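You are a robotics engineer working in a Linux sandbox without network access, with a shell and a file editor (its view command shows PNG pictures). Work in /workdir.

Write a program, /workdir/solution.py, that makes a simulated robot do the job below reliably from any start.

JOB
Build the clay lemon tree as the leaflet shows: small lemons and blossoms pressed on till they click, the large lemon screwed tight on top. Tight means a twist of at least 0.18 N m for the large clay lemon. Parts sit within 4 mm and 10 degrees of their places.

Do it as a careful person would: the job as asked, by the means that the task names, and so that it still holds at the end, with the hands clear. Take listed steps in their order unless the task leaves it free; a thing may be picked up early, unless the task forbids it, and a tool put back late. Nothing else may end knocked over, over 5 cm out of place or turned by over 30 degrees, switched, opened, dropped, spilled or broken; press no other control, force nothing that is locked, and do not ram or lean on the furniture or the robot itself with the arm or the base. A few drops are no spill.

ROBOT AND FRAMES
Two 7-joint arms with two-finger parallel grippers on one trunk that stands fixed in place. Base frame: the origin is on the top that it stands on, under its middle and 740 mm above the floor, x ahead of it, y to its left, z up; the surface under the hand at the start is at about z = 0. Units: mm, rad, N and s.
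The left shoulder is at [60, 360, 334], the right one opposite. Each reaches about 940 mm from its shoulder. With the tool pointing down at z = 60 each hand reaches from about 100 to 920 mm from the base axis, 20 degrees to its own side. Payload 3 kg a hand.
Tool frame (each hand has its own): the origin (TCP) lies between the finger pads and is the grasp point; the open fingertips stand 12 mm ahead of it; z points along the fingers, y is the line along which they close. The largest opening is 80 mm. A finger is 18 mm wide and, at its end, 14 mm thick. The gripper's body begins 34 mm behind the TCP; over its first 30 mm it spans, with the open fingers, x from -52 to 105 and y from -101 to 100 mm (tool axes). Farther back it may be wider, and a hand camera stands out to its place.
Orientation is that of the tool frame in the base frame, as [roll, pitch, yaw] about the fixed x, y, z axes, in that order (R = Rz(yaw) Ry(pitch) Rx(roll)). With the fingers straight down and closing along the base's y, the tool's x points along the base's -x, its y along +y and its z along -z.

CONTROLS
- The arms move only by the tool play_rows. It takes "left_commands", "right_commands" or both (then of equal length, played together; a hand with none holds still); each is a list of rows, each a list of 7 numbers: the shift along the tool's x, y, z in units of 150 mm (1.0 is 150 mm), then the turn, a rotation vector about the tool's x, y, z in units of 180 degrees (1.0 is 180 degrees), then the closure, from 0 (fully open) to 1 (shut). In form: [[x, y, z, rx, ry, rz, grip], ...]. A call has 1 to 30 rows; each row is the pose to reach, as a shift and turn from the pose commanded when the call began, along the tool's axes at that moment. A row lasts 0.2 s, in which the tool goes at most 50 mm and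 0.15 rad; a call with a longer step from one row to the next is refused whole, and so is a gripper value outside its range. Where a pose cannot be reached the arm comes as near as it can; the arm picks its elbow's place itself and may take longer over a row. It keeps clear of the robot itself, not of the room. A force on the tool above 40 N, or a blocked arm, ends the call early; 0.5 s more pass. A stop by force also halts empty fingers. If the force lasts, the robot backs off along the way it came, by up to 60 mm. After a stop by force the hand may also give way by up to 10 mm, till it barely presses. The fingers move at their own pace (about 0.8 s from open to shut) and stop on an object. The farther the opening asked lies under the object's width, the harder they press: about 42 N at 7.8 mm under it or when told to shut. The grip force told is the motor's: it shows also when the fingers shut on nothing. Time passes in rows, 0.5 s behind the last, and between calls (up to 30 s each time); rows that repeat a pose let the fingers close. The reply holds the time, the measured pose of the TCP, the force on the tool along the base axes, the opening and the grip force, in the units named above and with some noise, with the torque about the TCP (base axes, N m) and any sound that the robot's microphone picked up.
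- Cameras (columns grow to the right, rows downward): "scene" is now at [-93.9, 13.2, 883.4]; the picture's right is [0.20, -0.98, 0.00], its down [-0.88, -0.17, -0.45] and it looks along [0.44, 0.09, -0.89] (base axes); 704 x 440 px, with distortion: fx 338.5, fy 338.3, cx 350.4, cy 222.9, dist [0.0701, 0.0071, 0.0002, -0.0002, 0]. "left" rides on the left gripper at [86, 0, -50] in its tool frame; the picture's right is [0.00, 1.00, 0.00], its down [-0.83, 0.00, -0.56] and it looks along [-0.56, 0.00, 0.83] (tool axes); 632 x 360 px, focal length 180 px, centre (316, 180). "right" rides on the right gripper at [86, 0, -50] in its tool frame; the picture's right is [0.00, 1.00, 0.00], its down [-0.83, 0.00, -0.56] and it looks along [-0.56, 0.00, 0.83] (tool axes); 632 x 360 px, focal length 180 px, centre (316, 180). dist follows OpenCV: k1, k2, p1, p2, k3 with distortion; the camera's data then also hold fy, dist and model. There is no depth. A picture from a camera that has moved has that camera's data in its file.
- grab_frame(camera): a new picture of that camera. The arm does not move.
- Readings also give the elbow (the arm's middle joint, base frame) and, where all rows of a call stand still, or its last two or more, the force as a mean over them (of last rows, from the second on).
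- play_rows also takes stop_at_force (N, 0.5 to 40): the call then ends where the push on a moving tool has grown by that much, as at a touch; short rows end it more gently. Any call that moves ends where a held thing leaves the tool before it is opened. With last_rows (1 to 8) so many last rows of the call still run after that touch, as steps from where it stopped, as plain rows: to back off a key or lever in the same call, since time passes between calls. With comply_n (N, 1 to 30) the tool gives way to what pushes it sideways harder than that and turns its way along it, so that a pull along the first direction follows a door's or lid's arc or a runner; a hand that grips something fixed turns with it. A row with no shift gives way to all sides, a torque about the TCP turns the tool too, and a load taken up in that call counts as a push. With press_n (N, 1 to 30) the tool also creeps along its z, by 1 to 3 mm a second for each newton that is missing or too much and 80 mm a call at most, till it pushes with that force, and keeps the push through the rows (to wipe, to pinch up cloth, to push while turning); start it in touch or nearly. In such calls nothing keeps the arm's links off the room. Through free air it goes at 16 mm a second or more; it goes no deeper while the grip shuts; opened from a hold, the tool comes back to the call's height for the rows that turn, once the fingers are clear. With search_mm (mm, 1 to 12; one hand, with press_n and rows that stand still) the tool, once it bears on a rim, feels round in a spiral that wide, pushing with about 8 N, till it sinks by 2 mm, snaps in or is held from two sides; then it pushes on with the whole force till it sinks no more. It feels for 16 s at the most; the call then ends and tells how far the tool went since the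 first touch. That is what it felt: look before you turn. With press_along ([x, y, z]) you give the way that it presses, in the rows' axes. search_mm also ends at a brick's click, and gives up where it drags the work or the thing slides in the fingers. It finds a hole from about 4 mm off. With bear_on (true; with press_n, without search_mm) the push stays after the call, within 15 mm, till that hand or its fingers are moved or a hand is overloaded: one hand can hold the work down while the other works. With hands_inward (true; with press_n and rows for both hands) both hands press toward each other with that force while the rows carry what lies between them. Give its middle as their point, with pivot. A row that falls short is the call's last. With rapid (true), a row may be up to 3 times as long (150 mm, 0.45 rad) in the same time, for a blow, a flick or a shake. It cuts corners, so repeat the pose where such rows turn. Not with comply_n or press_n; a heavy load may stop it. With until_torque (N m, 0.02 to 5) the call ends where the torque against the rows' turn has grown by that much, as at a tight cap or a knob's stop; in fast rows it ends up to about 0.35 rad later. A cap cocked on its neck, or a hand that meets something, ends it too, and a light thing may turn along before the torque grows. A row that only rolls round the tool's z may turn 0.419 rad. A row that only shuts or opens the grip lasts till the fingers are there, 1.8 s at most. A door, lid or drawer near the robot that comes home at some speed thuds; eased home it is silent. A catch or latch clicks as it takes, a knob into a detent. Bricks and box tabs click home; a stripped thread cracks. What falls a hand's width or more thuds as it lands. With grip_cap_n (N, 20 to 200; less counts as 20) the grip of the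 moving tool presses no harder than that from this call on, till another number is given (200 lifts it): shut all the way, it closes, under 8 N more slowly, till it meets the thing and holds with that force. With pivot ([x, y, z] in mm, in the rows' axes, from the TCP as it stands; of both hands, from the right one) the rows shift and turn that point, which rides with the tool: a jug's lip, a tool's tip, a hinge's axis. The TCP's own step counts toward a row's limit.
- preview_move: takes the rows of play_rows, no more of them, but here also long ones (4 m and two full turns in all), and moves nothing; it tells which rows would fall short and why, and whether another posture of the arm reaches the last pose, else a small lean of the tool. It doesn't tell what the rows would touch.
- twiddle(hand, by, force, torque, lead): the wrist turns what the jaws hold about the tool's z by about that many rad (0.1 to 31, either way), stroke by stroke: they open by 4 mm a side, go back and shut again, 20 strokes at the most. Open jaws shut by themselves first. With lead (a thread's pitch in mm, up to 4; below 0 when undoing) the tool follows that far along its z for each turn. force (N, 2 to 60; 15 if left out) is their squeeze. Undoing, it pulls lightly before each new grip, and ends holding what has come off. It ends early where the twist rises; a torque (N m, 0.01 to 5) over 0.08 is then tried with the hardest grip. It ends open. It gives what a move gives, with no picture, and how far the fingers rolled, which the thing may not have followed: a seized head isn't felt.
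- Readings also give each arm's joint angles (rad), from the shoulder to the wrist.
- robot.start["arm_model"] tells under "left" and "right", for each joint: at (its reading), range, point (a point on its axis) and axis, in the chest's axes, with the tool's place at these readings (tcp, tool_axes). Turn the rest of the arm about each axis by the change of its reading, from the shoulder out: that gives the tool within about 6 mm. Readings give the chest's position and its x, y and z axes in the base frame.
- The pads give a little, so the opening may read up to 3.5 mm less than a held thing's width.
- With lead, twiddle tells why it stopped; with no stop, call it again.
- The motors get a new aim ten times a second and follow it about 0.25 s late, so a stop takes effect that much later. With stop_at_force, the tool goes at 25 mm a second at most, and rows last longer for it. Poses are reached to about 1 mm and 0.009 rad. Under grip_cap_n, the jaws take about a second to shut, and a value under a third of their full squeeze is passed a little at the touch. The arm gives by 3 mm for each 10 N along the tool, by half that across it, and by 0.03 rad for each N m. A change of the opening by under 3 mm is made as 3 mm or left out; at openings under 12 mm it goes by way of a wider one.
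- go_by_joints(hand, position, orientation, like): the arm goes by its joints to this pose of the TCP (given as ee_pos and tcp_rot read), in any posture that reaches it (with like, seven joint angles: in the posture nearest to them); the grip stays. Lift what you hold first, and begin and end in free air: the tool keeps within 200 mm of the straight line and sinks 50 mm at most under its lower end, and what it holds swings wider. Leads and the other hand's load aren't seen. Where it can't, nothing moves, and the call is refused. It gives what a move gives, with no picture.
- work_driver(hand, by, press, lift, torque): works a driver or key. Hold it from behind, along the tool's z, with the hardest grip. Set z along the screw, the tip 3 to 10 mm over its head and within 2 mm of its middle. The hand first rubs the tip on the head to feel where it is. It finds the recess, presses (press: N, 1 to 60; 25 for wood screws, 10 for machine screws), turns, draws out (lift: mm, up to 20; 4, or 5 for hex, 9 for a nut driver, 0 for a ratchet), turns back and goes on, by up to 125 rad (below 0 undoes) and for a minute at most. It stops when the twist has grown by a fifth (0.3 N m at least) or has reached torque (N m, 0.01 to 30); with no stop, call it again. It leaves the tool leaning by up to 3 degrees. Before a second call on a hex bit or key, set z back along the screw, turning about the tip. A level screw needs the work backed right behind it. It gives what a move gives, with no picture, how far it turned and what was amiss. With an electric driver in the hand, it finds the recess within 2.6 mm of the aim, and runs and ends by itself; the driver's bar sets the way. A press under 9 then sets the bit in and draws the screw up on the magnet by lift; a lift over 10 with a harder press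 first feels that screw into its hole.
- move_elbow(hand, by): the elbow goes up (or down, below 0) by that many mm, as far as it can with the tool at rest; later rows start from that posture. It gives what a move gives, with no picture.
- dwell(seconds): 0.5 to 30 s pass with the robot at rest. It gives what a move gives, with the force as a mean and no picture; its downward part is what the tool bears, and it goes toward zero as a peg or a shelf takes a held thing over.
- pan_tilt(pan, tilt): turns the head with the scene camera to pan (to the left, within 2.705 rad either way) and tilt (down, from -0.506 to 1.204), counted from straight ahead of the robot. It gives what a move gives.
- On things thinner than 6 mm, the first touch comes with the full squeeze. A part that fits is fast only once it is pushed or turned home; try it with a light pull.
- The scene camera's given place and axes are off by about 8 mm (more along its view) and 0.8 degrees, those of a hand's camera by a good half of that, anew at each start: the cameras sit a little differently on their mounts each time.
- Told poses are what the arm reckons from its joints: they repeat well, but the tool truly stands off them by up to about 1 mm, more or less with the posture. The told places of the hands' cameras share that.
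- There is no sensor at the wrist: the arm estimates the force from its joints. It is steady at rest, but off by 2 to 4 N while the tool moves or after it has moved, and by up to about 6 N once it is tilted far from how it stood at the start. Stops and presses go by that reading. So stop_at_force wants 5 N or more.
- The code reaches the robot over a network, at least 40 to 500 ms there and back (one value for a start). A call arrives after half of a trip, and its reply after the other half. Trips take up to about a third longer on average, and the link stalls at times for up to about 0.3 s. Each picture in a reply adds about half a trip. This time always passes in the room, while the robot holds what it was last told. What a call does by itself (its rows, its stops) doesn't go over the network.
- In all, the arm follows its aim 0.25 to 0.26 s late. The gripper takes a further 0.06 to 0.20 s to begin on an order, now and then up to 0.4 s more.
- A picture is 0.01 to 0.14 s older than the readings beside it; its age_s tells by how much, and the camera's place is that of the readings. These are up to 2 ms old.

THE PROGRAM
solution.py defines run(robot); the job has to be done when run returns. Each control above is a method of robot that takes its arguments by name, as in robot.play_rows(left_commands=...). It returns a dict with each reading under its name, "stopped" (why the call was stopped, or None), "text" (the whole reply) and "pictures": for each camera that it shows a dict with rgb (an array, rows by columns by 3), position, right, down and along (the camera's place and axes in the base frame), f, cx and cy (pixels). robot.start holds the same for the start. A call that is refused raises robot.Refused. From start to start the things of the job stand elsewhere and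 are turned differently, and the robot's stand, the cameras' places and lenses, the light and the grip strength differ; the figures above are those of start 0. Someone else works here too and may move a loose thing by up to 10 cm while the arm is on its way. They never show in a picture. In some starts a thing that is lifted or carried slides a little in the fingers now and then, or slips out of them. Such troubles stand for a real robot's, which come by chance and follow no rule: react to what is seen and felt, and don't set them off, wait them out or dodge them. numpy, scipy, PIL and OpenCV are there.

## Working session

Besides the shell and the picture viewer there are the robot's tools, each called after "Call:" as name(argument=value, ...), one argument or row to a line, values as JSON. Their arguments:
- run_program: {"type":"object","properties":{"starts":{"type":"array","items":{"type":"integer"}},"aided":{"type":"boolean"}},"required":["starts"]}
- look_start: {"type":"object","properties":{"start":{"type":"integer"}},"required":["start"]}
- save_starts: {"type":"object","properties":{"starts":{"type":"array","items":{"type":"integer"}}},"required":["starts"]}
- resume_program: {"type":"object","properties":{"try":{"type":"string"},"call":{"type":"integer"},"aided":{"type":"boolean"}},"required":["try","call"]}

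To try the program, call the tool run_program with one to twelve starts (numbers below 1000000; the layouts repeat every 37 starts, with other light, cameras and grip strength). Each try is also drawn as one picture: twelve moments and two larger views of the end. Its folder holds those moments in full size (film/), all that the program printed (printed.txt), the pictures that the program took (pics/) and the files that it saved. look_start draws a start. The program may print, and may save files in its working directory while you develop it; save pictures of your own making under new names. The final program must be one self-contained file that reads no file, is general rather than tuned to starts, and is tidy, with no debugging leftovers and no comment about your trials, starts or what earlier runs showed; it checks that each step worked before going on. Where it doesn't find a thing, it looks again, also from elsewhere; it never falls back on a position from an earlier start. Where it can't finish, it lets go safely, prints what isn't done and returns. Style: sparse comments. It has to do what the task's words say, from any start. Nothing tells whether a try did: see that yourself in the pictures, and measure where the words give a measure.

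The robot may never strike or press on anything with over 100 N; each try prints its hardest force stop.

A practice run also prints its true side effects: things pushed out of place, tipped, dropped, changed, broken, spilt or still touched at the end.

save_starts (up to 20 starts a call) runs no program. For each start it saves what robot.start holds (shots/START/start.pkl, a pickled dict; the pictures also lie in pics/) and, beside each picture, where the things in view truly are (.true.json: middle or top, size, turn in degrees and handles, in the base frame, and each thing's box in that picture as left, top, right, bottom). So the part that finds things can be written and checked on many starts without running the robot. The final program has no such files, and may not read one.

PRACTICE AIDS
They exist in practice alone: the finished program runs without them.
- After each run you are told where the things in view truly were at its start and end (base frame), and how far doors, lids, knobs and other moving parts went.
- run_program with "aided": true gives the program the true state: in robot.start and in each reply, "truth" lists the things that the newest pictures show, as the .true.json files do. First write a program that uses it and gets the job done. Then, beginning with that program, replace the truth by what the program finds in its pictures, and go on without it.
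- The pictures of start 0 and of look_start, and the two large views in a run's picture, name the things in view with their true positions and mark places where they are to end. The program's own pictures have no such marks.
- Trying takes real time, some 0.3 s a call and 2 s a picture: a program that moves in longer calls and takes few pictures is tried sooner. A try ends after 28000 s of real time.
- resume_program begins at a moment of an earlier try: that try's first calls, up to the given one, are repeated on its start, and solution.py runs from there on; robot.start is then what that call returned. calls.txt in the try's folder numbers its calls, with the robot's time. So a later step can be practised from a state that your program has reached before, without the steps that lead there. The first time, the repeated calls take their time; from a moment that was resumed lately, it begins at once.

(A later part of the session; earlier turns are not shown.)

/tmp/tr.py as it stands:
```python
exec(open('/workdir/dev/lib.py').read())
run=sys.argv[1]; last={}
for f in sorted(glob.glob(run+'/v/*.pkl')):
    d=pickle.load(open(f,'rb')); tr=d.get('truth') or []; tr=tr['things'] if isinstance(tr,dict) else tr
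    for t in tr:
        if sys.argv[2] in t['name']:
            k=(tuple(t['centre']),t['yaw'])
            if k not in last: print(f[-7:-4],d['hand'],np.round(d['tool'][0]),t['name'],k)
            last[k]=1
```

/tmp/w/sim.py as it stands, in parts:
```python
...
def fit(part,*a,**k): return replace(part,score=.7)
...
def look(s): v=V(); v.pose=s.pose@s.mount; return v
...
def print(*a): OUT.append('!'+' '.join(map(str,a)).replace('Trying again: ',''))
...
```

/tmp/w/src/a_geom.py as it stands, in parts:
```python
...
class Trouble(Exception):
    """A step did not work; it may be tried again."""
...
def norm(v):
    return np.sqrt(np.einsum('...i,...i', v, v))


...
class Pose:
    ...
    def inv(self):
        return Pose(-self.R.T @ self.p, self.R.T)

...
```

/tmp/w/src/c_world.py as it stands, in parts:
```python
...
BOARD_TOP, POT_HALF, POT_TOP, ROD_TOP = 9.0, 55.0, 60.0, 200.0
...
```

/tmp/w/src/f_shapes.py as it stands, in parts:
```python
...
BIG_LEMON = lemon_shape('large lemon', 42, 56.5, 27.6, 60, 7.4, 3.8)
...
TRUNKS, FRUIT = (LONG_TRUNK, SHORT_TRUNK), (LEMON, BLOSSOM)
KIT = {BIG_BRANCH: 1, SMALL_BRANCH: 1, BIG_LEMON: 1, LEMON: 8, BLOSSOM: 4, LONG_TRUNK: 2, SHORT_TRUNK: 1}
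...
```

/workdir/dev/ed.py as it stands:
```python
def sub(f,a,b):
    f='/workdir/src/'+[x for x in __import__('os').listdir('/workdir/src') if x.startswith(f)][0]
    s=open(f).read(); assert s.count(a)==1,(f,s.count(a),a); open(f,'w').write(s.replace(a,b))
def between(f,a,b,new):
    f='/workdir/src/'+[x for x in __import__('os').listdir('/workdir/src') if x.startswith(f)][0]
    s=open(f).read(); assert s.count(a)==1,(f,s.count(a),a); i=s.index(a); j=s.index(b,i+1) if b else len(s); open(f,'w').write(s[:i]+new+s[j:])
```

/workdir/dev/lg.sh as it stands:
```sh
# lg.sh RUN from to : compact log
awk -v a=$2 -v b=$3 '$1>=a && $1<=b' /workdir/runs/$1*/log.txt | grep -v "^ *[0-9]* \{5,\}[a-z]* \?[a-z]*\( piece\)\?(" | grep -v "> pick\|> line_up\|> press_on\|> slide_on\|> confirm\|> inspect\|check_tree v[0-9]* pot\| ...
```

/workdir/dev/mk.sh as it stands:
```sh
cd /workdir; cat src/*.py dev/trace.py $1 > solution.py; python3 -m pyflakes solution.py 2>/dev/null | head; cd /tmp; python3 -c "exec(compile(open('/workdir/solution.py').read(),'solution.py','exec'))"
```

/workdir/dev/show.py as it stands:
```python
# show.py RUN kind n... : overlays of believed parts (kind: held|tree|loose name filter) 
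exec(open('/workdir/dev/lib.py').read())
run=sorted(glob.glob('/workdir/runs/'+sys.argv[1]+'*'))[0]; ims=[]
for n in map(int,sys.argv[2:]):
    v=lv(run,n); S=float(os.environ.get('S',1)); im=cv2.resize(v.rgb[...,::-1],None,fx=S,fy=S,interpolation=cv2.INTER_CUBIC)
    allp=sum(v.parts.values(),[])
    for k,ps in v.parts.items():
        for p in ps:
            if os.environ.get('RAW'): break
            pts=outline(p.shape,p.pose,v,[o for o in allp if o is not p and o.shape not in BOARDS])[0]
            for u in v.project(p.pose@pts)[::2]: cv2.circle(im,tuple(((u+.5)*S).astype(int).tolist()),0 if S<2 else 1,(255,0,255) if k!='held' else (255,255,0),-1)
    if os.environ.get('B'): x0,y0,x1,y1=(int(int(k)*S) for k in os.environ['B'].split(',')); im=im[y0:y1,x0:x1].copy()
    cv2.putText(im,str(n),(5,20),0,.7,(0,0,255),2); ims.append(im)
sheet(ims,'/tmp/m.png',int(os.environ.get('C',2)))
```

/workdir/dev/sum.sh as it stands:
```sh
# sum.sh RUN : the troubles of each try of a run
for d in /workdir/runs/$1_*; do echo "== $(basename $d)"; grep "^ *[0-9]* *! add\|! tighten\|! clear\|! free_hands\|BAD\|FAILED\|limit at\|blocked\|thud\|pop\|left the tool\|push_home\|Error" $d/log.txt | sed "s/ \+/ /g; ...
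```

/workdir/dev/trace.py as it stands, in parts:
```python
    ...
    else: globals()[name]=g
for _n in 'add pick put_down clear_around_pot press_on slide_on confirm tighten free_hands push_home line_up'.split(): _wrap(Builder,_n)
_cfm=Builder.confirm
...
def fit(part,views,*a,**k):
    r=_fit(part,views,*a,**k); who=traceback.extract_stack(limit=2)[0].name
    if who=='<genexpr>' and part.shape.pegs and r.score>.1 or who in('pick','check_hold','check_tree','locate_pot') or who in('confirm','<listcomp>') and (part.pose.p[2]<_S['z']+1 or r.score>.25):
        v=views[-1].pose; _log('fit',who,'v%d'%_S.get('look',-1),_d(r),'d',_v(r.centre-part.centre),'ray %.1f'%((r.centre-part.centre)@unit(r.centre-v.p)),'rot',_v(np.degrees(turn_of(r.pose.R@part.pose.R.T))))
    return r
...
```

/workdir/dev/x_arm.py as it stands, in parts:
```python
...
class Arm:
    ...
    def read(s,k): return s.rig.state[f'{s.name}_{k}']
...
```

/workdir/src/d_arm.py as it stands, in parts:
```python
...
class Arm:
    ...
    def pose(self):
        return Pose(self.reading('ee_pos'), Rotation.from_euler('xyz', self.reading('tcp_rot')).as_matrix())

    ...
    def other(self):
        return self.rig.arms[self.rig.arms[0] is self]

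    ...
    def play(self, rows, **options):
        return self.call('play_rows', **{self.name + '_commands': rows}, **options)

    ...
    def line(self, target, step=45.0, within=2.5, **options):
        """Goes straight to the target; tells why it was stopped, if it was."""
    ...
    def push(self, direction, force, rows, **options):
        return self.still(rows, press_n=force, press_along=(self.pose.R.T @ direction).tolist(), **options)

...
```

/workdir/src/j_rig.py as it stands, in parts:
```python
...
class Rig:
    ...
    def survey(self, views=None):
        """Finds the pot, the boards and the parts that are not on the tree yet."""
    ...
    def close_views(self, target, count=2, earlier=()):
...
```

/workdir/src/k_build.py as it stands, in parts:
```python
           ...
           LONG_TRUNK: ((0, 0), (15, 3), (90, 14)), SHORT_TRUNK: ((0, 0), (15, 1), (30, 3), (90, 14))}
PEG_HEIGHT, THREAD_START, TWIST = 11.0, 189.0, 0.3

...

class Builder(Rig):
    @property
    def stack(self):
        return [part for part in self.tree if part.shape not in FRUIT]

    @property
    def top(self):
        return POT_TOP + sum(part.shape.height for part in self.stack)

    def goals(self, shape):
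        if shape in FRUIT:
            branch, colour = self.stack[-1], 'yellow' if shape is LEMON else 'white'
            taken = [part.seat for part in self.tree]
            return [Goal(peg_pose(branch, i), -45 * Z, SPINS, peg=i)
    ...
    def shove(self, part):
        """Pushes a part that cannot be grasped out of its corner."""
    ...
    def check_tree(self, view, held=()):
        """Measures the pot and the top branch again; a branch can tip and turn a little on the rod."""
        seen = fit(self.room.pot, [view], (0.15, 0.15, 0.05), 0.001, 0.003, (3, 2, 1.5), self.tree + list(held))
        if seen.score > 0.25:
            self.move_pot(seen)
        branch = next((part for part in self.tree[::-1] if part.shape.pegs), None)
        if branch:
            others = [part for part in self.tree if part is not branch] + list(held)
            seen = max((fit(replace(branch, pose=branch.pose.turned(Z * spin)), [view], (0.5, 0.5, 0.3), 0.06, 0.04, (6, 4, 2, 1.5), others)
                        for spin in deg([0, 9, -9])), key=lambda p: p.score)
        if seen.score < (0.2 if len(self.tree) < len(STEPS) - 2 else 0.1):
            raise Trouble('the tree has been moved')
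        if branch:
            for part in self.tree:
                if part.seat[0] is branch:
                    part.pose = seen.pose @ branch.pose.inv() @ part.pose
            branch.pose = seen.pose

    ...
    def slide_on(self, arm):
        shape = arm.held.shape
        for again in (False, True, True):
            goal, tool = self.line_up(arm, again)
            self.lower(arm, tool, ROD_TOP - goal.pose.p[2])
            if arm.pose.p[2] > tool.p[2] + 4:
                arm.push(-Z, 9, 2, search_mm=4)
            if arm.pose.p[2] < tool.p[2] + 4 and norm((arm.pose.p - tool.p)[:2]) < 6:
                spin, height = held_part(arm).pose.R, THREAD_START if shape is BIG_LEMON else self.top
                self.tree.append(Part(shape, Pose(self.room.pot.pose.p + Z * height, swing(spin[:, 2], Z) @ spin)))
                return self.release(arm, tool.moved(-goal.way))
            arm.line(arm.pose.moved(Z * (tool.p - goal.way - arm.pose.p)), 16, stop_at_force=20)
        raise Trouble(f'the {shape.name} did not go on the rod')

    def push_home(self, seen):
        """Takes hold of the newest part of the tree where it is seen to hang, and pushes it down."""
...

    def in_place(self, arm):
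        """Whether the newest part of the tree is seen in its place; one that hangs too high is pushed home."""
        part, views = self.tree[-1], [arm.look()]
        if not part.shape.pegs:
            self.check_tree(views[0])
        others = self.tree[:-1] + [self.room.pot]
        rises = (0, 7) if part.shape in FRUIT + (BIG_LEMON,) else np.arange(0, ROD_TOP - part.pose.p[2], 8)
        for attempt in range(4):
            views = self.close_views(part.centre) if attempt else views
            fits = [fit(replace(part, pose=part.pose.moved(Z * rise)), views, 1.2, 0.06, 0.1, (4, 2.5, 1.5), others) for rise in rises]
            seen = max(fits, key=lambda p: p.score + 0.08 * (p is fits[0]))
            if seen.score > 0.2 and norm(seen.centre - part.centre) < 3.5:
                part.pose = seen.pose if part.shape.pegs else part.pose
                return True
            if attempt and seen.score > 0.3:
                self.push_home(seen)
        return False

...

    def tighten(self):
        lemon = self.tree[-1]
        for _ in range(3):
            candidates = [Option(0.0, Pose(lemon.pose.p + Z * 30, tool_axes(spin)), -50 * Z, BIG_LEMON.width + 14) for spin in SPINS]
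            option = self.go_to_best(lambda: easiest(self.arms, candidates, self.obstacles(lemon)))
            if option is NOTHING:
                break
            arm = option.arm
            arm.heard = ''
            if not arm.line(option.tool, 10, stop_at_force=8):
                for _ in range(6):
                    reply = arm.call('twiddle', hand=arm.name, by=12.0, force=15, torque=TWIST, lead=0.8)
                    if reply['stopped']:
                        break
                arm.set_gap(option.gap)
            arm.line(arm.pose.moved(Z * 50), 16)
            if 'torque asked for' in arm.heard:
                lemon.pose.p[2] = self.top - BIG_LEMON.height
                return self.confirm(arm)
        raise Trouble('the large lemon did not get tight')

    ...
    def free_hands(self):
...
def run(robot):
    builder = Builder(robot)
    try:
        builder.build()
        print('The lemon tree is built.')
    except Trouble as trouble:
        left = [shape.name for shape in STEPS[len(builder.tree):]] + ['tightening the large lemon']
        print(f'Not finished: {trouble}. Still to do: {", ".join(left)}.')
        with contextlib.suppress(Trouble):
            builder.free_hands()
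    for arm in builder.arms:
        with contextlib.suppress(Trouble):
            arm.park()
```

```bash
cd /workdir; awk '$1>=46 && $1<=76' runs/031_start1/log.txt | grep -v "genexpr\|small lemon(\|blossom(\|board(\|branch(" | sed "s/play_rows //; s/'//g; s/ \+/ /g; s/ ray [-0-9.]*//; s/ h-\?[0-9]* y-\?[0-9.]*//" | cut -c1-190 | tail -24;  S=2 B=166,60,466,330 C=2 python dev/show.py 031_start1 15 16
```

```text
 46 long trunk piece(292.9 425.2 11.8) t94 s0.83
 46 large lemon(221.7 251.2 33.8) t98 s0.76
 46 short trunk piece(365.7 422.0 10.9) t94 s0.74
 46 > add long trunk piece 1
 46 > inspect long trunk piece(216.6 323.6 8.6) t0 s0.85
 53 < inspect v13 long trunk piece(216.5 323.5 8.9) t0 s0.68 err(0.5 0.5 0.1) dtilt -0
 57 approach opt[right c2.7 (219 323 29) z(-0.71 0.00 -0.71) x(-0.7 -0.0 0.7) g38 lean45] 
 57 > pick long trunk piece(216.5 323.5 8.9) t0 s0.68 opt[right c2.7 (219 323 29) z(-0.71 0.00 -0.71) x(-0.7 -0.0 0.7) g38 lean45]
 59 fit pick v14 long trunk piece(216.8 323.3 9.1) t0 s0.55 d (0.2 -0.2 0.1) rot (0.1 -0.4 -0.1)
 60 . r {stop_at_force: 8} (218.6 323.4 28.8) F (0 -1 -2) gap 37.7
 61 . r {grip_cap_n: 25} (218.6 323.3 28.7) F (1 -1 -2) gap 21.5
 62 . r {stop_at_force: 25} (218.4 323.2 79.7) F (0 0 -3) gap 21.5
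 62 > slide_on right
 62 > line_up right False
 65 approach opt[right c0.5 (367 70 123) z(-0.42 -0.58 -0.70) x(-0.4 -0.6 0.7) g30 lean45] 
 67 truth held err(-0.9 -0.2 -0.3) dtilt 1
 67 fit check_hold v15 long trunk piece(364.5 66.8 227.0) t0 s0.40 d (-0.9 -1.5 3.6) rot (0.1 -0.3 0.0)
 67 fit check_tree v15 pot(365.1 67.7 -1.3) t0 s0.69 d (-0.0 -0.1 0.0) rot (0.0 -0.0 0.0)
 68 . r {stop_at_force: 10} (366.6 69.0 224.8) F (-0 1 -2) gap 21.5
 69 . r {stop_at_force: 6} (366.4 69.7 165.2) F (0 -0 -1) gap 21.5 stopped in row 17 (right hand): touch
 70 . r {press_n: 9, search_mm: 4} (371.5 69.7 98.2) F (3 13 10) gap 21.1 the right tool went since the first touch: [4.5, 0.2, 0.7]
 73 > confirm right
 75 fit check_tree v16 pot(365.1 67.7 -1.3) t0 s0.32 d (-0.0 0.0 -0.0) rot (-0.0 -0.0 -0.1)
 75 fit confirm v16 long trunk piece(365.1 67.7 58.7) t0 s0.10 d (0.1 0.1 0.0) rot (-0.2 0.2 -0.0)
```

```bash
cd /workdir; for r in runs/031_* runs/028_* runs/027* runs/026*; do awk -v r=${r:5} '/> add/{a=$4" "$5} /approach/{ap=$6" "$7" "$8} /stop_at_force.: 6.*touch/{if(a!~/small lemon|blossom/) print r,a,ap,$8,$9,$10,$11,$12,$13,$14} /search_mm/{if(a!~/small lemon|blossom/) print "    search",$9,$10,$11,$12,$13,$14,$15,$(NF-2),$(NF-1),$NF}' $r/log.txt; done | cut -c1-140
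```

```text
031_start1 long trunk 70 123) z(-0.42 69.7 165.2) F (0 -0 -1) gap
    search (371.5 69.7 98.2) F (3 13 10) [4.5, 0.2, 0.7]
031_start10 long trunk 86 147) z(-0.44 86.1 194.0) F (0 1 3) gap
    search (303.6 85.7 113.8) F (-1 2 4) 4) gap 21.3
031_start12 large lemon 48 218) z(-0.40 48.7 225.5) F (-0 2 -1) gap
    search (329.3 50.4 217.4) F (-6 -6 8) [-1.0, 2.2, 0.0]
031_start17 long trunk 65 122) z(-0.62 64.9 197.6) F (1 -1 0) gap
    search (367.5 65.1 118.6) F (0 -2 1) 1) gap 21.5
031_start17 long trunk 67 149) z(-0.52 66.7 202.3) F (3 -0 -1) gap
    search (368.9 66.5 134.3) F (-0 -2 -1) from two sides
031_start2 long trunk -389 19) z(0.17 -388.3 19.1) F (3 -0 2) gap
031_start2 long trunk 25 167) z(-0.47 23.5 201.7) F (-1 -2 -1) gap
    search (308.6 25.2 138.6) F (-0 0 3) from two sides
031_start2 large lemon 371 36) z(-0.36 371.2 37.8) F (2 1 0) gap
031_start2 large lemon 26 216) z(-0.73 28.0 223.0) F (3 0 -4) gap
    search (316.8 28.5 215.4) F (-3 -9 8) [4.3, 0.4, -0.9]
031_start5 short trunk 46 182) z(0.00 46.1 183.2) F (-1 0 0) gap
028_start15 short trunk 37 183) z(-0.02 37.5 196.6) F (-0 0 -0) gap
    search (364.0 36.5 181.8) F (5 4 7) [0.4, -1.0, -1.4]
028_start2 long trunk 25 122) z(-0.86 24.5 199.3) F (4 -2 2) gap
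    search (308.2 24.7 118.8) F (-0 1 5) 5) gap 21.5
028_start4 long trunk 79 124) z(-0.68 78.0 202.6) F (3 -5 -0) gap
    search (360.4 78.4 122.1) F (1 -6 0) [-0.9, 0.4, -61.9]
028_start4 long trunk -11 26) z(-0.35 -11.6 27.0) F (1 1 2) gap
026_start0 long trunk 53 185) z(-0.23 52.4 198.7) F (-1 -0 -1) gap
    search (283.9 52.4 165.1) F (5 -4 6) [-1.3, 0.0, 0.4]
026_start0 long trunk -405 25) z(-0.82 -404.8 25.5) F (1 0 4) gap
026_start0 long trunk -407 20) z(-0.35 -407.1 22.1) F (0 0 2) gap
026_start0 long trunk -150 30) z(-0.09 -149.8 29.6) F (1 -0 1) gap
026_start0 small branch 52 188) z(-0.00 52.6 200.2) F (-1 -1 -0) gap
    search (283.2 51.6 169.5) F (0 1 4) from two sides
026_start3 long trunk -388 25) z(-0.01 -387.9 25.0) F (3 -2 3) gap
026_start3 large branch 41 187) z(0.00 40.9 200.2) F (1 1 -0) gap
    search (316.9 43.4 166.4) F (2 -10 11) [-2.5, 2.0, 0.9]
026_start3 large lemon 40 216) z(-0.71 40.3 223.1) F (-0 0 -2) gap
    search (318.3 40.2 215.1) F (-2 0 1) from two sidesawk: fatal: cannot open file `runs/027_start0/log.txt' for reading: No such file or directory
```

```bash
cd /workdir; python - <<'E'
exec(open('/workdir/dev/ed.py').read())
sub('k','''        seen = fit(self.room.pot, [view], (0.15, 0.15, 0.05), 0.001, 0.003, (3, 2, 1.5), self.tree + list(held))
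        if seen.score > 0.25:
''','''        kept = fit(self.room.pot, [view], (0.15, 0.15, 0.05), 0.001, 0.003, (3, 2, 1.5), self.tree + list(held))
        moved = fit(self.room.pot, [view], (5, 5, 0.05), 0.001, 0.1, (9, 6, 4, 2, 1.5), self.tree + list(held))
        seen = moved if moved.score > max(kept.score + 0.15, 0.4) else kept
        if seen.score > 0.25:
''')
sub('k','''            if arm.pose.p[2] > tool.p[2] + 4:
                arm.push(-Z, 9, 2, search_mm=4)
            if arm.pose.p[2] < tool.p[2] + 4 and norm(''','''            threaded = tool.p[2] + max(4, SQUARE_PART - goal.pose.p[2])
            if arm.pose.p[2] > tool.p[2] + 4:
                arm.line(tool, 3, stop_at_force=7)
            if arm.pose.p[2] > threaded:
                arm.push(-Z, 9, 2, search_mm=4)
            if arm.pose.p[2] < threaded and norm(''')
sub('k',"PEG_HEIGHT, THREAD_START, TWIST = 11.0, 189.0, 0.3","PEG_HEIGHT, SQUARE_PART, THREAD_START, TWIST = 11.0, 170.0, 189.0, 0.3")
between('k',"    def in_place(self, arm):","    def tighten(self):",'''    def in_place(self, views=()):
        """Whether the newest part of the tree is seen in its place; one that hangs too high is pushed home."""
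        part, others = self.tree[-1], self.tree[:-1] + [self.room.pot]
        rises = (0, 7) if part.shape in FRUIT + (BIG_LEMON,) else np.arange(0, ROD_TOP - part.pose.p[2], 8)
        for attempt in range(4):
            views = views if views and not attempt else self.close_views(part.centre)
            fits = [fit(replace(part, pose=part.pose.moved(Z * rise)), views, 1.2, 0.06, 0.1, (4, 2.5, 1.5), others) for rise in rises]
            seen = max(fits, key=lambda p: p.score + 0.08 * (p is fits[0]))
            if seen.score > 0.2 and norm(seen.centre - part.centre) < 3.5:
                part.pose = seen.pose if part.shape.pegs else part.pose
                return True
            if attempt and seen.score > 0.3:
                self.push_home(seen)
        return False

    def confirm(self, arm):
        """Sees that the newest part stayed on the tree; if it is not seen there, it is looked for elsewhere."""
        with contextlib.suppress(Trouble):
            view = arm.look()
            if not self.tree[-1].shape.pegs:
                self.check_tree(view)
            if self.in_place([view]):
                return
        part, pot = self.tree.pop(), self.room.pot.pose
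        self.free_hands()
        self.survey()
        part.pose = self.room.pot.pose @ pot.inv() @ part.pose
        self.loose = [other for other in self.loose if other.shape is not part.shape or norm((other.centre - part.centre)[:2]) > 15]
        if sum(other.shape is part.shape for other in self.loose + self.tree) == KIT[part.shape]:
            raise Trouble(f'the {part.shape.name} did not stay on the tree')
        self.tree.append(part)
        if not self.in_place():
            self.unseen.append(part.shape.name)

''')
sub('k','''class Builder(Rig):
''','''class Builder(Rig):
    def __init__(self, robot):
        super().__init__(robot)
        self.unseen = []

''')
sub('k',"        print('The lemon tree is built.')\n","        print(f'Not seen in place: {\", \".join(builder.unseen)}.' if builder.unseen else 'The lemon tree is built.')\n")
E
sed -i "s/push_home line_up'/push_home line_up shove'/; s/who in('confirm','<listcomp>')/who in('in_place','<listcomp>')/" dev/trace.py
sh dev/mk.sh; python dev/sim.py 31 2>&1 | cut -c1-500
```

```text
31 ok 250s 444c [ll88L-90c6>90] [b180L-135c22>100] lt90R-45c9 sl84L-75c9 [sl88L60c12>90]
```

Call:
run_program(
  starts=[41,51,68,47,38,52,6,8],
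  aided=true,
)

```text
start 41: the program ran to its end; ended at 1924 s after 947 calls; force stops 0; side effects: none; picture: runs/033_start41/film.png
truly, at the start (base frame, mm): majolica pot middle [358.0, 79.0, 100.0], turned 162.0 degrees; long trunk piece middle [242.0, 303.0, 27.0], turned 64.0 degrees; long trunk piece middle [312.0, 428.0, 27.0], turned 97.0 degrees; short trunk piece middle [255.0, 374.0, 18.0], turned 106.0 degrees; large leafy branch middle [368.0, 308.0, 19.0], turned -91.0 degrees; small leafy branch middle [418.0, -306.0, 19.0], turned -66.0 degrees; small clay lemon middle [270.0, -120.0, 31.0], turned -90.0 degrees; small clay lemon middle [310.0, -187.0, 24.0], turned -14.0 degrees; small clay lemon middle [302.0, -244.0, 25.0], turned -92.0 degrees; small clay lemon middle [300.0, -296.0, 25.0], turned 143.0 degrees; white clay blossom middle [190.0, -94.0, 20.0], turned -107.0 degrees; white clay blossom middle [145.0, -189.0, 11.0], turned -80.0 degrees; white clay blossom middle [212.0, -236.0, 20.0], turned -90.0 degrees; white clay blossom middle [161.0, -281.0, 10.0], turned 125.0 degrees; small clay lemon middle [349.0, -108.0, 25.0], turned 173.0 degrees; small clay lemon middle [440.0, -181.0, 25.0], turned -144.0 degrees
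truly, at the end (base frame, mm): majolica pot middle [358.0, 79.0, 100.0], turned 162.0 degrees; long trunk piece middle [242.0, 303.0, 27.0], turned 64.0 degrees; short trunk piece middle [255.0, 374.0, 18.0], turned 106.0 degrees; large leafy branch middle [358.0, 79.0, 106.0], turned -107.0 degrees; small leafy branch middle [418.0, -306.0, 19.0], turned -67.0 degrees; small clay lemon middle [420.0, 111.0, 127.0], turned 1.0 degrees; small clay lemon middle [310.0, -187.0, 24.0], turned -14.0 degrees; small clay lemon middle [296.0, 46.0, 127.0], turned -135.0 degrees; small clay lemon middle [326.0, 141.0, 127.0], turned 44.0 degrees; white clay blossom middle [336.0, 8.0, 116.0], turned 0.0 degrees; white clay blossom middle [380.0, 149.0, 116.0], turned 168.0 degrees; white clay blossom middle [429.0, 57.0, 116.0], turned 18.0 degrees; white clay blossom middle [161.0, -281.0, 10.0], turned 125.0 degrees; small clay lemon middle [349.0, -108.0, 25.0], turned 173.0 degrees; small clay lemon middle [440.0, -181.0, 25.0], turned -144.0 degrees; small clay lemon middle [445.0, -117.0, 25.0], turned -34.0 degrees
Trying again: the right arm fell short
Trying again: move stopped: stopped (left hand): the held thing left the tool; the commanded pose is now the measured one
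Trying again: the left arm fell short
Trying again: the left arm fell short
Trying again: the left arm fell short
Trying again: the left arm fell short
Trying again: the left arm fell short
Trying again: the left arm fell short
Not finished: too many tries failed. Still to do: blossom, long trunk piece, small branch, small lemon, small lemon, small lemon, small lemon, short trunk piece, large lemon, tightening the large lemon.
real 2061 cpu 434 calls 946 looks 180 ['heard: thud stopped (left hand): the held thing left the tool; the commanded pose is now the measure']

start 51: the program ran to its end; ended at 1553 s after 841 calls; force stops 0; side effects: none; picture: runs/033_start51/film.png
truly, at the start (base frame, mm): majolica pot middle [356.0, 28.0, 100.0], turned -95.0 degrees; long trunk piece middle [216.0, 390.0, 27.0], turned -90.0 degrees; short trunk piece middle [216.0, 274.0, 18.0], turned -90.0 degrees; large leafy branch middle [360.0, 344.0, 19.0], turned -77.0 degrees; small leafy branch middle [453.0, -289.0, 19.0], turned -63.0 degrees; small clay lemon middle [202.0, -14.0, 15.0], turned 23.0 degrees; small clay lemon middle [327.0, -275.0, 25.0], turned 155.0 degrees; small clay lemon middle [263.0, -212.0, 25.0], turned -173.0 degrees; small clay lemon middle [210.0, -147.0, 25.0], turned 90.0 degrees; white clay blossom middle [212.0, -119.0, 20.0], turned -90.0 degrees; white clay blossom middle [341.0, -178.0, 20.0], turned -2.0 degrees; white clay blossom middle [130.0, -217.0, 11.0], turned 155.0 degrees; white clay blossom middle [170.0, -310.0, 10.0], turned -136.0 degrees; small clay lemon middle [328.0, -120.0, 31.0], turned -90.0 degrees; small clay lemon middle [454.0, -137.0, 25.0], turned -45.0 degrees; small clay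 lemon middle [386.0, -120.0, 31.0], turned -90.0 degrees
truly, at the end (base frame, mm): majolica pot middle [356.0, 28.0, 100.0], turned -95.0 degrees; long trunk piece middle [215.0, 449.0, 18.0], turned 99.0 degrees; short trunk piece middle [216.0, 274.0, 18.0], turned -90.0 degrees; large leafy branch middle [356.0, 27.0, 106.0], turned -96.0 degrees; small leafy branch middle [453.0, -289.0, 19.0], turned -63.0 degrees; small clay lemon middle [202.0, -14.0, 15.0], turned 23.0 degrees; small clay lemon middle [327.0, -275.0, 25.0], turned 155.0 degrees; small clay lemon middle [263.0, -212.0, 25.0], turned -173.0 degrees; small clay lemon middle [210.0, -145.0, 24.0], turned 90.0 degrees; white clay blossom middle [349.0, -46.0, 116.0], turned 44.0 degrees; white clay blossom middle [430.0, 20.0, 116.0], turned -2.0 degrees; white clay blossom middle [364.0, 101.0, 116.0], turned -78.0 degrees; white clay blossom middle [170.0, -312.0, 10.0], turned -134.0 degrees; small clay lemon middle [302.0, -17.0, 127.0], turned -30.0 degrees; small clay lemon middle [312.0, 81.0, 127.0], turned 73.0 degrees; small clay lemon middle [401.0, -27.0, 127.0], turned -106.0 degrees
Trying again: the left arm fell short
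Trying again: the left arm fell short
Trying again: the left arm fell short
Trying again: the left arm fell short
Trying again: the left arm fell short
Trying again: the left arm fell short
Not finished: too many tries failed. Still to do: blossom, long trunk piece, small branch, small lemon, small lemon, small lemon, small lemon, short trunk piece, large lemon, tightening the large lemon.
real 1720 cpu 358 calls 840 looks 165 []

start 68: the program ran to its end; ended at 1718 s after 973 calls; force stops 0; side effects: none; picture: runs/033_start68/film.png
truly, at the start (base frame, mm): majolica pot middle [310.0, 50.0, 100.0], turned 114.0 degrees; long trunk piece middle [261.0, 458.0, 18.0], turned 113.0 degrees; long trunk piece middle [325.0, 442.0, 11.0], turned 5.0 degrees; short trunk piece middle [227.0, 270.0, 18.0], turned -17.0 degrees; large leafy branch middle [362.0, 298.0, 19.0], turned -90.0 degrees; small leafy branch middle [427.0, -296.0, 19.0], turned -133.0 degrees; small clay lemon middle [268.0, -111.0, 31.0], turned -88.0 degrees; small clay lemon middle [270.0, -168.0, 31.0], turned -88.0 degrees; small clay lemon middle [272.0, -226.0, 31.0], turned -88.0 degrees; small clay lemon middle [288.0, -314.0, 25.0], turned -65.0 degrees; white clay blossom middle [194.0, -84.0, 20.0], turned -150.0 degrees; white clay blossom middle [142.0, -153.0, 11.0], turned -13.0 degrees; white clay blossom middle [190.0, -243.0, 20.0], turned -69.0 degrees; white clay blossom middle [216.0, -287.0, 20.0], turned -88.0 degrees; small clay lemon middle [325.0, -108.0, 31.0], turned -88.0 degrees; small clay lemon middle [394.0, -129.0, 25.0], turned 129.0 degrees
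truly, at the end (base frame, mm): majolica pot middle [277.0, 44.0, 100.0], turned 162.0 degrees; long trunk piece middle [277.0, 45.0, 78.0], turned 79.0 degrees; short trunk piece middle [277.0, 45.0, 177.0], turned 66.0 degrees; large leafy branch middle [277.0, 45.0, 106.0], turned -16.0 degrees; small leafy branch middle [277.0, 44.0, 160.0], turned 169.0 degrees; small clay lemon middle [216.0, 10.0, 127.0], turned -38.0 degrees; small clay lemon middle [311.0, -16.0, 127.0], turned -57.0 degrees; small clay lemon middle [338.0, 79.0, 127.0], turned -98.0 degrees; small clay lemon middle [322.0, 35.0, 181.0], turned -20.0 degrees; white clay blossom middle [297.0, 116.0, 116.0], turned -37.0 degrees; white clay blossom middle [206.0, 64.0, 116.0], turned -143.0 degrees; white clay blossom middle [348.0, 25.0, 116.0], turned 94.0 degrees; white clay blossom middle [257.0, -27.0, 116.0], turned 3.0 degrees; small clay lemon middle [243.0, 106.0, 127.0], turned 7.0 degrees; small clay lemon middle [286.0, 89.0, 181.0], turned 55.0 degrees; small clay lemon middle [232.0, 53.0, 181.0], turned 116.0 degrees
Not seen in place: large lemon.
real 2155 cpu 341 calls 972 looks 184 []

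start 47: the program ran to its end; ended at 1501 s after 872 calls; force stops 0; side effects: none; picture: runs/033_start47/film.png
truly, at the start (base frame, mm): majolica pot middle [303.0, 85.0, 100.0], turned -83.0 degrees; long trunk piece middle [199.0, 386.0, 27.0], turned -168.0 degrees; short trunk piece middle [186.0, 322.0, 18.0], turned -29.0 degrees; large leafy branch middle [321.0, 322.0, 19.0], turned -5.0 degrees; small leafy branch middle [415.0, -303.0, 19.0], turned 35.0 degrees; small clay lemon middle [104.0, -81.0, 15.0], turned -166.0 degrees; small clay lemon middle [220.0, -178.0, 31.0], turned -90.0 degrees; small clay lemon middle [220.0, -236.0, 31.0], turned -90.0 degrees; small clay lemon middle [277.0, -218.0, 25.0], turned 142.0 degrees; white clay blossom middle [162.0, -120.0, 20.0], turned -90.0 degrees; white clay blossom middle [141.0, -170.0, 20.0], turned -55.0 degrees; white clay blossom middle [162.0, -236.0, 20.0], turned -90.0 degrees; white clay blossom middle [164.0, -317.0, 20.0], turned 9.0 degrees; small clay lemon middle [251.0, -108.0, 25.0], turned -20.0 degrees; small clay lemon middle [397.0, -132.0, 25.0], turned 126.0 degrees; small clay lemon middle [336.0, -120.0, 31.0], turned -90.0 degrees
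truly, at the end (base frame, mm): majolica pot middle [301.0, 84.0, 100.0], turned -82.0 degrees; short trunk piece middle [301.0, 83.0, 177.0], turned -38.0 degrees; large leafy branch middle [301.0, 84.0, 106.0], turned 8.0 degrees; small leafy branch middle [302.0, 84.0, 160.0], turned -173.0 degrees; small clay lemon middle [347.0, 89.0, 181.0], turned 121.0 degrees; small clay lemon middle [259.0, 28.0, 127.0], turned 34.0 degrees; small clay lemon middle [245.0, 126.0, 127.0], turned -179.0 degrees; small clay lemon middle [256.0, 79.0, 181.0], turned -15.0 degrees; white clay blossom middle [228.0, 73.0, 116.0], turned 166.0 degrees; white clay blossom middle [374.0, 94.0, 116.0], turned 153.0 degrees; white clay blossom middle [311.0, 11.0, 116.0], turned 30.0 degrees; white clay blossom middle [291.0, 157.0, 116.0], turned 51.0 degrees; small clay lemon middle [307.0, 38.0, 181.0], turned -76.0 degrees; small clay lemon middle [296.0, 130.0, 181.0], turned 30.0 degrees; small clay lemon middle [357.0, 42.0, 127.0], turned -89.0 degrees; small clay lemon middle [343.0, 140.0, 127.0], turned 46.0 degrees
Trying again: the large lemon is held the wrong way round
The lemon tree is built.
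real 1863 cpu 217 calls 871 looks 145 []

start 38: the program ran to its end; ended at 1382 s after 758 calls; force stops 0; side effects: none; picture: runs/033_start38/film.png
truly, at the start (base frame, mm): majolica pot middle [365.0, 68.0, 100.0], turned 174.0 degrees; long trunk piece middle [296.0, 443.0, 11.0], turned -9.0 degrees; long trunk piece middle [217.0, 324.0, 27.0], turned -91.0 degrees; short trunk piece middle [366.0, 431.0, 11.0], turned 5.0 degrees; large leafy branch middle [369.0, 293.0, 19.0], turned -91.0 degrees; small leafy branch middle [424.0, -316.0, 19.0], turned 77.0 degrees; small clay lemon middle [447.0, -85.0, 25.0], turned 77.0 degrees; small clay lemon middle [270.0, -178.0, 31.0], turned -90.0 degrees; small clay lemon middle [270.0, -236.0, 31.0], turned -90.0 degrees; small clay lemon middle [270.0, -294.0, 31.0], turned -90.0 degrees; white clay blossom middle [200.0, -83.0, 20.0], turned 85.0 degrees; white clay blossom middle [212.0, -178.0, 20.0], turned -90.0 degrees; white clay blossom middle [212.0, -236.0, 20.0], turned -90.0 degrees; white clay blossom middle [220.0, -312.0, 20.0], turned -33.0 degrees; small clay lemon middle [328.0, -120.0, 31.0], turned -90.0 degrees; small clay lemon middle [241.0, -140.0, 24.0], turned -130.0 degrees
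truly, at the end (base frame, mm): majolica pot middle [365.0, 66.0, 100.0], turned -175.0 degrees; long trunk piece middle [365.0, 66.0, 132.0], turned -42.0 degrees; short trunk piece middle [365.0, 66.0, 177.0], turned -131.0 degrees; large leafy branch middle [365.0, 66.0, 106.0], turned -85.0 degrees; small leafy branch middle [365.0, 66.0, 160.0], turned 88.0 degrees; small clay lemon middle [367.0, 112.0, 181.0], turned 20.0 degrees; small clay lemon middle [320.0, 13.0, 127.0], turned -71.0 degrees; small clay lemon middle [363.0, 20.0, 181.0], turned -57.0 degrees; small clay lemon middle [410.0, 120.0, 127.0], turned -110.0 degrees; white clay blossom middle [359.0, 140.0, 116.0], turned -10.0 degrees; white clay blossom middle [371.0, -8.0, 116.0], turned -125.0 degrees; white clay blossom middle [439.0, 72.0, 116.0], turned 41.0 degrees; white clay blossom middle [291.0, 60.0, 116.0], turned -112.0 degrees; small clay lemon middle [418.0, 21.0, 127.0], turned -94.0 degrees; small clay lemon middle [411.0, 64.0, 181.0], turned -115.0 degrees; small clay lemon middle [319.0, 68.0, 181.0], turned -143.0 degrees
The lemon tree is built.
real 1680 cpu 120 calls 757 looks 129 []

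start 52: the program ran to its end; ended at 1335 s after 727 calls; force stops 0; side effects: none; picture: runs/033_start52/film.png
truly, at the start (base frame, mm): majolica pot middle [365.0, 38.0, 100.0], turned -140.0 degrees; long trunk piece middle [223.0, 462.0, 18.0], turned -97.0 degrees; long trunk piece middle [256.0, 340.0, 27.0], turned -132.0 degrees; short trunk piece middle [269.0, 435.0, 13.0], turned -13.0 degrees; large leafy branch middle [400.0, 386.0, 19.0], turned -5.0 degrees; small leafy branch middle [414.0, -314.0, 19.0], turned 148.0 degrees; small clay lemon middle [271.0, -330.0, 25.0], turned 28.0 degrees; small clay lemon middle [438.0, -152.0, 25.0], turned 166.0 degrees; small clay lemon middle [270.0, -236.0, 31.0], turned -90.0 degrees; small clay lemon middle [197.0, -315.0, 25.0], turned -9.0 degrees; white clay blossom middle [162.0, -89.0, 10.0], turned 144.0 degrees; white clay blossom middle [212.0, -178.0, 20.0], turned -90.0 degrees; white clay blossom middle [264.0, -285.0, 20.0], turned -11.0 degrees; white clay blossom middle [259.0, -181.0, 20.0], turned -45.0 degrees; small clay lemon middle [245.0, -110.0, 25.0], turned 87.0 degrees; small clay lemon middle [328.0, -178.0, 31.0], turned -90.0 degrees
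truly, at the end (base frame, mm): majolica pot middle [364.0, 39.0, 100.0], turned -144.0 degrees; long trunk piece middle [363.0, 39.0, 132.0], turned 160.0 degrees; short trunk piece middle [364.0, 38.0, 177.0], turned -2.0 degrees; large leafy branch middle [364.0, 38.0, 106.0], turned -54.0 degrees; small leafy branch middle [364.0, 39.0, 160.0], turned 133.0 degrees; small clay lemon middle [395.0, 5.0, 181.0], turned -72.0 degrees; small clay lemon middle [332.0, 72.0, 181.0], turned 80.0 degrees; small clay lemon middle [433.0, 27.0, 127.0], turned -19.0 degrees; small clay lemon middle [330.0, 7.0, 181.0], turned -100.0 degrees; white clay blossom middle [321.0, 98.0, 116.0], turned -165.0 degrees; white clay blossom middle [304.0, -5.0, 116.0], turned -109.0 degrees; white clay blossom middle [424.0, 82.0, 116.0], turned 69.0 degrees; white clay blossom middle [407.0, -22.0, 116.0], turned -93.0 degrees; small clay lemon middle [295.0, 50.0, 127.0], turned -152.0 degrees; small clay lemon middle [375.0, 107.0, 127.0], turned 161.0 degrees; small clay lemon middle [397.0, 70.0, 181.0], turned 35.0 degrees
The lemon tree is built.
real 1672 cpu 161 calls 726 looks 123 []

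start 6: the program ran to its end; ended at 1578 s after 844 calls; force stops 0; side effects: none; picture: runs/033_start6/film.png
truly, at the start (base frame, mm): majolica pot middle [321.0, 27.0, 100.0], turned 21.0 degrees; long trunk piece middle [345.0, 455.0, 18.0], turned -28.0 degrees; long trunk piece middle [216.0, 332.0, 27.0], turned -90.0 degrees; short trunk piece middle [216.0, 274.0, 18.0], turned -90.0 degrees; large leafy branch middle [344.0, 295.0, 19.0], turned 9.0 degrees; small leafy branch middle [462.0, -301.0, 19.0], turned 75.0 degrees; small clay lemon middle [270.0, -120.0, 31.0], turned -90.0 degrees; small clay lemon middle [416.0, -132.0, 25.0], turned -138.0 degrees; small clay lemon middle [271.0, -178.0, 31.0], turned 8.0 degrees; small clay lemon middle [270.0, -294.0, 31.0], turned -90.0 degrees; white clay blossom middle [284.0, -346.0, 11.0], turned -40.0 degrees; white clay blossom middle [358.0, -271.0, 20.0], turned -71.0 degrees; white clay blossom middle [440.0, -201.0, 20.0], turned 5.0 degrees; white clay blossom middle [222.0, -289.0, 20.0], turned -122.0 degrees; small clay lemon middle [328.0, -120.0, 31.0], turned -90.0 degrees; small clay lemon middle [115.0, -131.0, 15.0], turned -1.0 degrees
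truly, at the end (base frame, mm): majolica pot middle [321.0, 27.0, 100.0], turned 21.0 degrees; long trunk piece middle [322.0, 28.0, 132.0], turned -37.0 degrees; short trunk piece middle [321.0, 28.0, 177.0], turned -137.0 degrees; large leafy branch middle [322.0, 27.0, 106.0], turned 21.0 degrees; small leafy branch middle [321.0, 27.0, 160.0], turned 117.0 degrees; small clay lemon middle [386.0, -1.0, 127.0], turned -135.0 degrees; small clay lemon middle [362.0, 48.0, 181.0], turned 35.0 degrees; small clay lemon middle [258.0, 56.0, 127.0], turned -22.0 degrees; small clay lemon middle [350.0, 91.0, 127.0], turned -30.0 degrees; white clay blossom middle [391.0, 54.0, 116.0], turned -33.0 degrees; white clay blossom middle [348.0, -42.0, 116.0], turned 74.0 degrees; white clay blossom middle [295.0, 96.0, 116.0], turned -33.0 degrees; white clay blossom middle [252.0, 1.0, 116.0], turned -163.0 degrees; small clay lemon middle [293.0, -37.0, 127.0], turned -46.0 degrees; small clay lemon middle [342.0, -14.0, 181.0], turned 81.0 degrees; small clay lemon middle [280.0, 7.0, 181.0], turned 110.0 degrees
The lemon tree is built.
real 1780 cpu 131 calls 843 looks 162 []

start 8: the program ran to its end; ended at 1485 s after 797 calls; force stops 0; side effects: none; picture: runs/033_start8/film.png
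truly, at the start (base frame, mm): majolica pot middle [369.0, 59.0, 100.0], turned 112.0 degrees; long trunk piece middle [216.0, 390.0, 27.0], turned -90.0 degrees; long trunk piece middle [274.0, 417.0, 27.0], turned 17.0 degrees; short trunk piece middle [222.0, 305.0, 18.0], turned -7.0 degrees; large leafy branch middle [368.0, 303.0, 19.0], turned -90.0 degrees; small leafy branch middle [437.0, -292.0, 19.0], turned 47.0 degrees; small clay lemon middle [266.0, -112.0, 31.0], turned -89.0 degrees; small clay lemon middle [185.0, -155.0, 25.0], turned -61.0 degrees; small clay lemon middle [437.0, -161.0, 25.0], turned 16.0 degrees; small clay lemon middle [228.0, -277.0, 24.0], turned 163.0 degrees; white clay blossom middle [167.0, -94.0, 10.0], turned -42.0 degrees; white clay blossom middle [214.0, -210.0, 20.0], turned 162.0 degrees; white clay blossom middle [324.0, -308.0, 20.0], turned -157.0 degrees; white clay blossom middle [198.0, -294.0, 20.0], turned 119.0 degrees; small clay lemon middle [324.0, -111.0, 31.0], turned -89.0 degrees; small clay lemon middle [325.0, -169.0, 31.0], turned -89.0 degrees
truly, at the end (base frame, mm): majolica pot middle [370.0, 58.0, 100.0], turned 112.0 degrees; long trunk piece middle [369.0, 58.0, 132.0], turned -8.0 degrees; short trunk piece middle [370.0, 59.0, 177.0], turned -66.0 degrees; large leafy branch middle [369.0, 58.0, 106.0], turned -68.0 degrees; small leafy branch middle [370.0, 58.0, 160.0], turned 29.0 degrees; small clay lemon middle [342.0, -6.0, 127.0], turned -90.0 degrees; small clay lemon middle [392.0, 18.0, 181.0], turned -53.0 degrees; small clay lemon middle [347.0, 99.0, 181.0], turned -68.0 degrees; small clay lemon middle [410.0, 81.0, 181.0], turned -68.0 degrees; white clay blossom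 middle [342.0, 127.0, 116.0], turned 71.0 degrees; white clay blossom middle [300.0, 31.0, 116.0], turned -159.0 degrees; white clay blossom middle [397.0, -11.0, 116.0], turned -99.0 degrees; white clay blossom middle [438.0, 86.0, 116.0], turned 110.0 degrees; small clay lemon middle [434.0, 31.0, 127.0], turned -44.0 degrees; small clay lemon middle [397.0, 123.0, 127.0], turned 164.0 degrees; small clay lemon middle [329.0, 36.0, 181.0], turned -51.0 degrees
Trying again: the large branch does not lie as it did
The lemon tree is built.
real 1740 cpu 156 calls 796 looks 142 []
```

```bash
cd /workdir; F='s/play_rows //; s/'"'"'//g; s/ \+/ /g; s/ ray [-0-9.]*//; s/ h-\?[0-9]* y\(-\?[0-9]*\)[.0-9]*/ y\1/'; grep -A45 "> add large lemon" runs/033_start68/log.txt | grep -v "genexpr\|board(" | sed "$F" | cut -c1-330 | tail -34; python /tmp/tr.py runs/033_start68 pot
```

```text
 724 REFUSED go_by_joints it found no way there; nothing right (0.81 0.74 0.52 1.78 0.85 0.67 1.05) (0.74 0.90 0.63 1.74 0.80 0.55 1.09)
 726 REFUSED go_by_joints it found no way there; nothing right (0.78 0.81 0.57 1.76 0.82 0.62 1.07) (0.74 0.90 0.63 1.74 0.80 0.55 1.09)
 728 REFUSED go_by_joints it found no way there; nothing right (0.70 0.80 0.66 1.78 0.73 0.59 1.17) (0.65 0.95 0.74 1.75 0.64 0.50 1.18)
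 729 REFUSED go_by_joints it found no way there; nothing right (0.70 0.80 0.66 1.78 0.73 0.59 1.17) (0.68 0.88 0.70 1.77 0.69 0.55 1.17)
 730 REFUSED go_by_joints it found no way there; nothing right (0.70 0.80 0.66 1.78 0.73 0.59 1.17) (0.69 0.84 0.68 1.77 0.71 0.57 1.17)
 731 approach opt[right c9.6 (181 328 31) z(-0.62 0.47 -0.63) x(-0.5 0.4 0.8) g72 lean159] FAILED
 735 approach opt[right c10.1 (183 329 33) z(-0.77 0.10 -0.63) x(-0.6 0.1 0.8) g62 lean151] 
 735 > pick large lemon(205.5 340.1 33.8) t99 y54 s0.65 opt[right c10.1 (183 329 33) z(-0.77 0.10 -0.63) x(-0.6 0.1 0.8) g62 lean151]
 737 fit pick v124 large lemon(204.7 340.6 33.6) t99 y15 s0.56 d (-0.8 0.4 -0.2) rot (-1.1 -0.3 0.1)
 738 . r {stop_at_force: 8} (181.9 329.5 33.1) F (3 4 1) gap 61.9
 739 . r {grip_cap_n: 25} (181.9 329.6 33.1) F (3 5 1) gap 46.5
 740 . r {stop_at_force: 25} (183.2 329.1 82.6) F (4 4 -2) gap 46.5
 740 > put_down right
 744 approach opt[right c5.1 (350 -241 33) z(-0.76 0.40 -0.51) x(-0.4 0.3 0.9) g56 lean151] 
 746 truth held 
 746 fit check_hold v125 large lemon(375.5 -240.4 80.8) t90 y-49 s0.51 d (0.5 -0.4 0.8) rot (-0.0 0.0 0.2)
 747 . r {stop_at_force: 6} (349.8 -241.0 33.3) F (3 4 -0) gap 46.5 stopped in row 11 (right hand): touch
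 749 > inspect large lemon(374.8 -239.8 29.9) t90 y-38 s0.00
 758 < inspect v127 large lemon(372.5 -238.7 31.9) t96 y29 s0.79 
 761 approach opt[left c2.9 (345 -239 29) z(0.59 0.01 -0.81) x(0.8 0.0 0.6) g58 lean-60] 
 761 > pick large lemon(372.5 -238.7 31.9) t96 y29 s0.79 opt[left c2.9 (345 -239 29) z(0.59 0.01 -0.81) x(0.8 0.0 0.6) g58 lean-60]
 763 fit pick v128 large lemon(372.7 -238.3 31.8) t97 y2 s0.64 d (0.2 0.4 -0.2) rot (0.2 -0.4 -0.1)
 764 . l {stop_at_force: 8} (345.2 -239.0 28.6) F (4 0 0) gap 57.8
 765 . l {grip_cap_n: 25} (345.2 -238.8 28.7) F (4 1 0) gap 41.8
 766 . l {stop_at_force: 25} (345.1 -238.7 79.5) F (4 2 -1) gap 41.8
 766 > slide_on left
 766 > line_up left False
 769 approach opt[left c0.4 (310 50 216) z(-0.70 0.51 -0.50) x(0.4 -0.3 -0.9) g51 lean-60] 
 771 truth held 
 771 fit check_hold v129 large lemon(304.0 51.3 225.5) t0 y144 s0.16 d (-5.9 2.0 1.4) rot (0.1 -0.2 0.1)
 771 fit check_tree v129 pot(309.7 49.8 -1.1) t0 y24 s0.47 d (0.1 0.1 -0.0) rot (-0.1 0.1 0.0)
 771 fit check_tree v129 pot(312.1 48.6 -1.1) t0 y24 s0.57 d (2.5 -1.1 0.0) rot (0.0 0.0 0.1)
 772 . l {stop_at_force: 10} (310.0 50.2 232.1) F (-6 2 2) gap 41.8
 773 . l {stop_at_force: 6} (310.2 49.9 226.6) F (-4 1 3) gap 41.8 stopped in row 4 (left hand): touch
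000 right [ 330. -269.  298.] majolica pot ((310.0, 50.0, 100.0), 114.0)
034 left [286. -18. 170.] majolica pot ((310.0, 50.0, 100.0), 115.0)
131 right [317.  48. 265.] majolica pot ((318.0, 48.0, 100.0), 127.0)
146 left [225.  36. 259.] majolica pot ((269.0, 19.0, 110.0), 162.0)
147 left [258. 211. 229.] majolica pot ((277.0, 44.0, 100.0), 162.0)
```

```bash
cd /workdir; for r in runs/033_* runs/031_* ; do echo $r $(grep "twiddle" $r/log.txt | sed "s/.*gap//; s/; the commanded.*//; s/the fingers rolled/rolled/" | cut -c1-110 | tr '\n' '|') | cut -c1-420; done
```

```text
runs/033_start38 63.6 fingers rolled: 12.008 strokes: 5| 63.0 fingers rolled: 12.008 strokes: 5| 64.0 fingers rolled: 1.082 strokes: 3 stopped: the twist at the wrist rose to the torque asked for|
runs/033_start41
runs/033_start47 61.9 fingers rolled: 12.008 strokes: 5| 61.9 fingers rolled: 12.008 strokes: 6| 62.9 fingers rolled: 1.501 strokes: 3 stopped: the twist at the wrist rose to the torque asked for|
runs/033_start51
runs/033_start52 63.8 fingers rolled: 12.008 strokes: 5| 63.6 fingers rolled: 12.008 strokes: 5| 63.8 fingers rolled: 1.484 strokes: 3 stopped: the twist at the wrist rose to the torque asked for|
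runs/033_start6 63.7 fingers rolled: 12.008 strokes: 6| 63.4 fingers rolled: 12.008 strokes: 5| 62.4 fingers rolled: 1.501 strokes: 3 stopped: the twist at the wrist rose to the torque asked for|
runs/033_start68 62.5 fingers rolled: 12.008 strokes: 6| 63.1 fingers rolled: 12.008 strokes: 5| 62.9 fingers rolled: 1.117 strokes: 3 stopped: the twist at the wrist rose to the torque asked for|
runs/033_start8 63.2 fingers rolled: 12.008 strokes: 6| 63.2 fingers rolled: 12.008 strokes: 5| 62.9 fingers rolled: 1.553 strokes: 3 stopped: the twist at the wrist rose to the torque asked for|
runs/031_start1
runs/031_start10
runs/031_start12 64.1 fingers rolled: 12.008 strokes: 5| 79.9 fingers rolled: 12.008 strokes: 6| 64.1 fingers rolled: 1.501 strokes: 3 stopped: the twist at the wrist rose to the torque asked for|
runs/031_start13 62.1 fingers rolled: 12.008 strokes: 6| 63.0 fingers rolled: 12.008 strokes: 5| 61.8 fingers rolled: 1.501 strokes: 3 stopped: the twist at the wrist rose to the torque asked for|
runs/031_start15
runs/031_start17 64.1 fingers rolled: 12.008 strokes: 5| 80.0 fingers rolled: 12.008 strokes: 5| 64.1 fingers rolled: 1.484 strokes: 3 stopped: the twist at the wrist rose to the torque asked for|
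runs/031_start2 63.3 fingers rolled: 12.008 strokes: 6| 62.9 fingers rolled: 12.008 strokes: 5| 79.9 fingers rolled: 1.501 strokes: 3 stopped: the twist at the wrist rose to the torque asked for|
runs/031_start5 64.3 fingers rolled: 12.008 strokes: 5| 63.2 fingers rolled: 12.008 strokes: 6| 63.9 fingers rolled: 1.501 strokes: 3 stopped: the twist at the wrist rose to the torque asked for|
```

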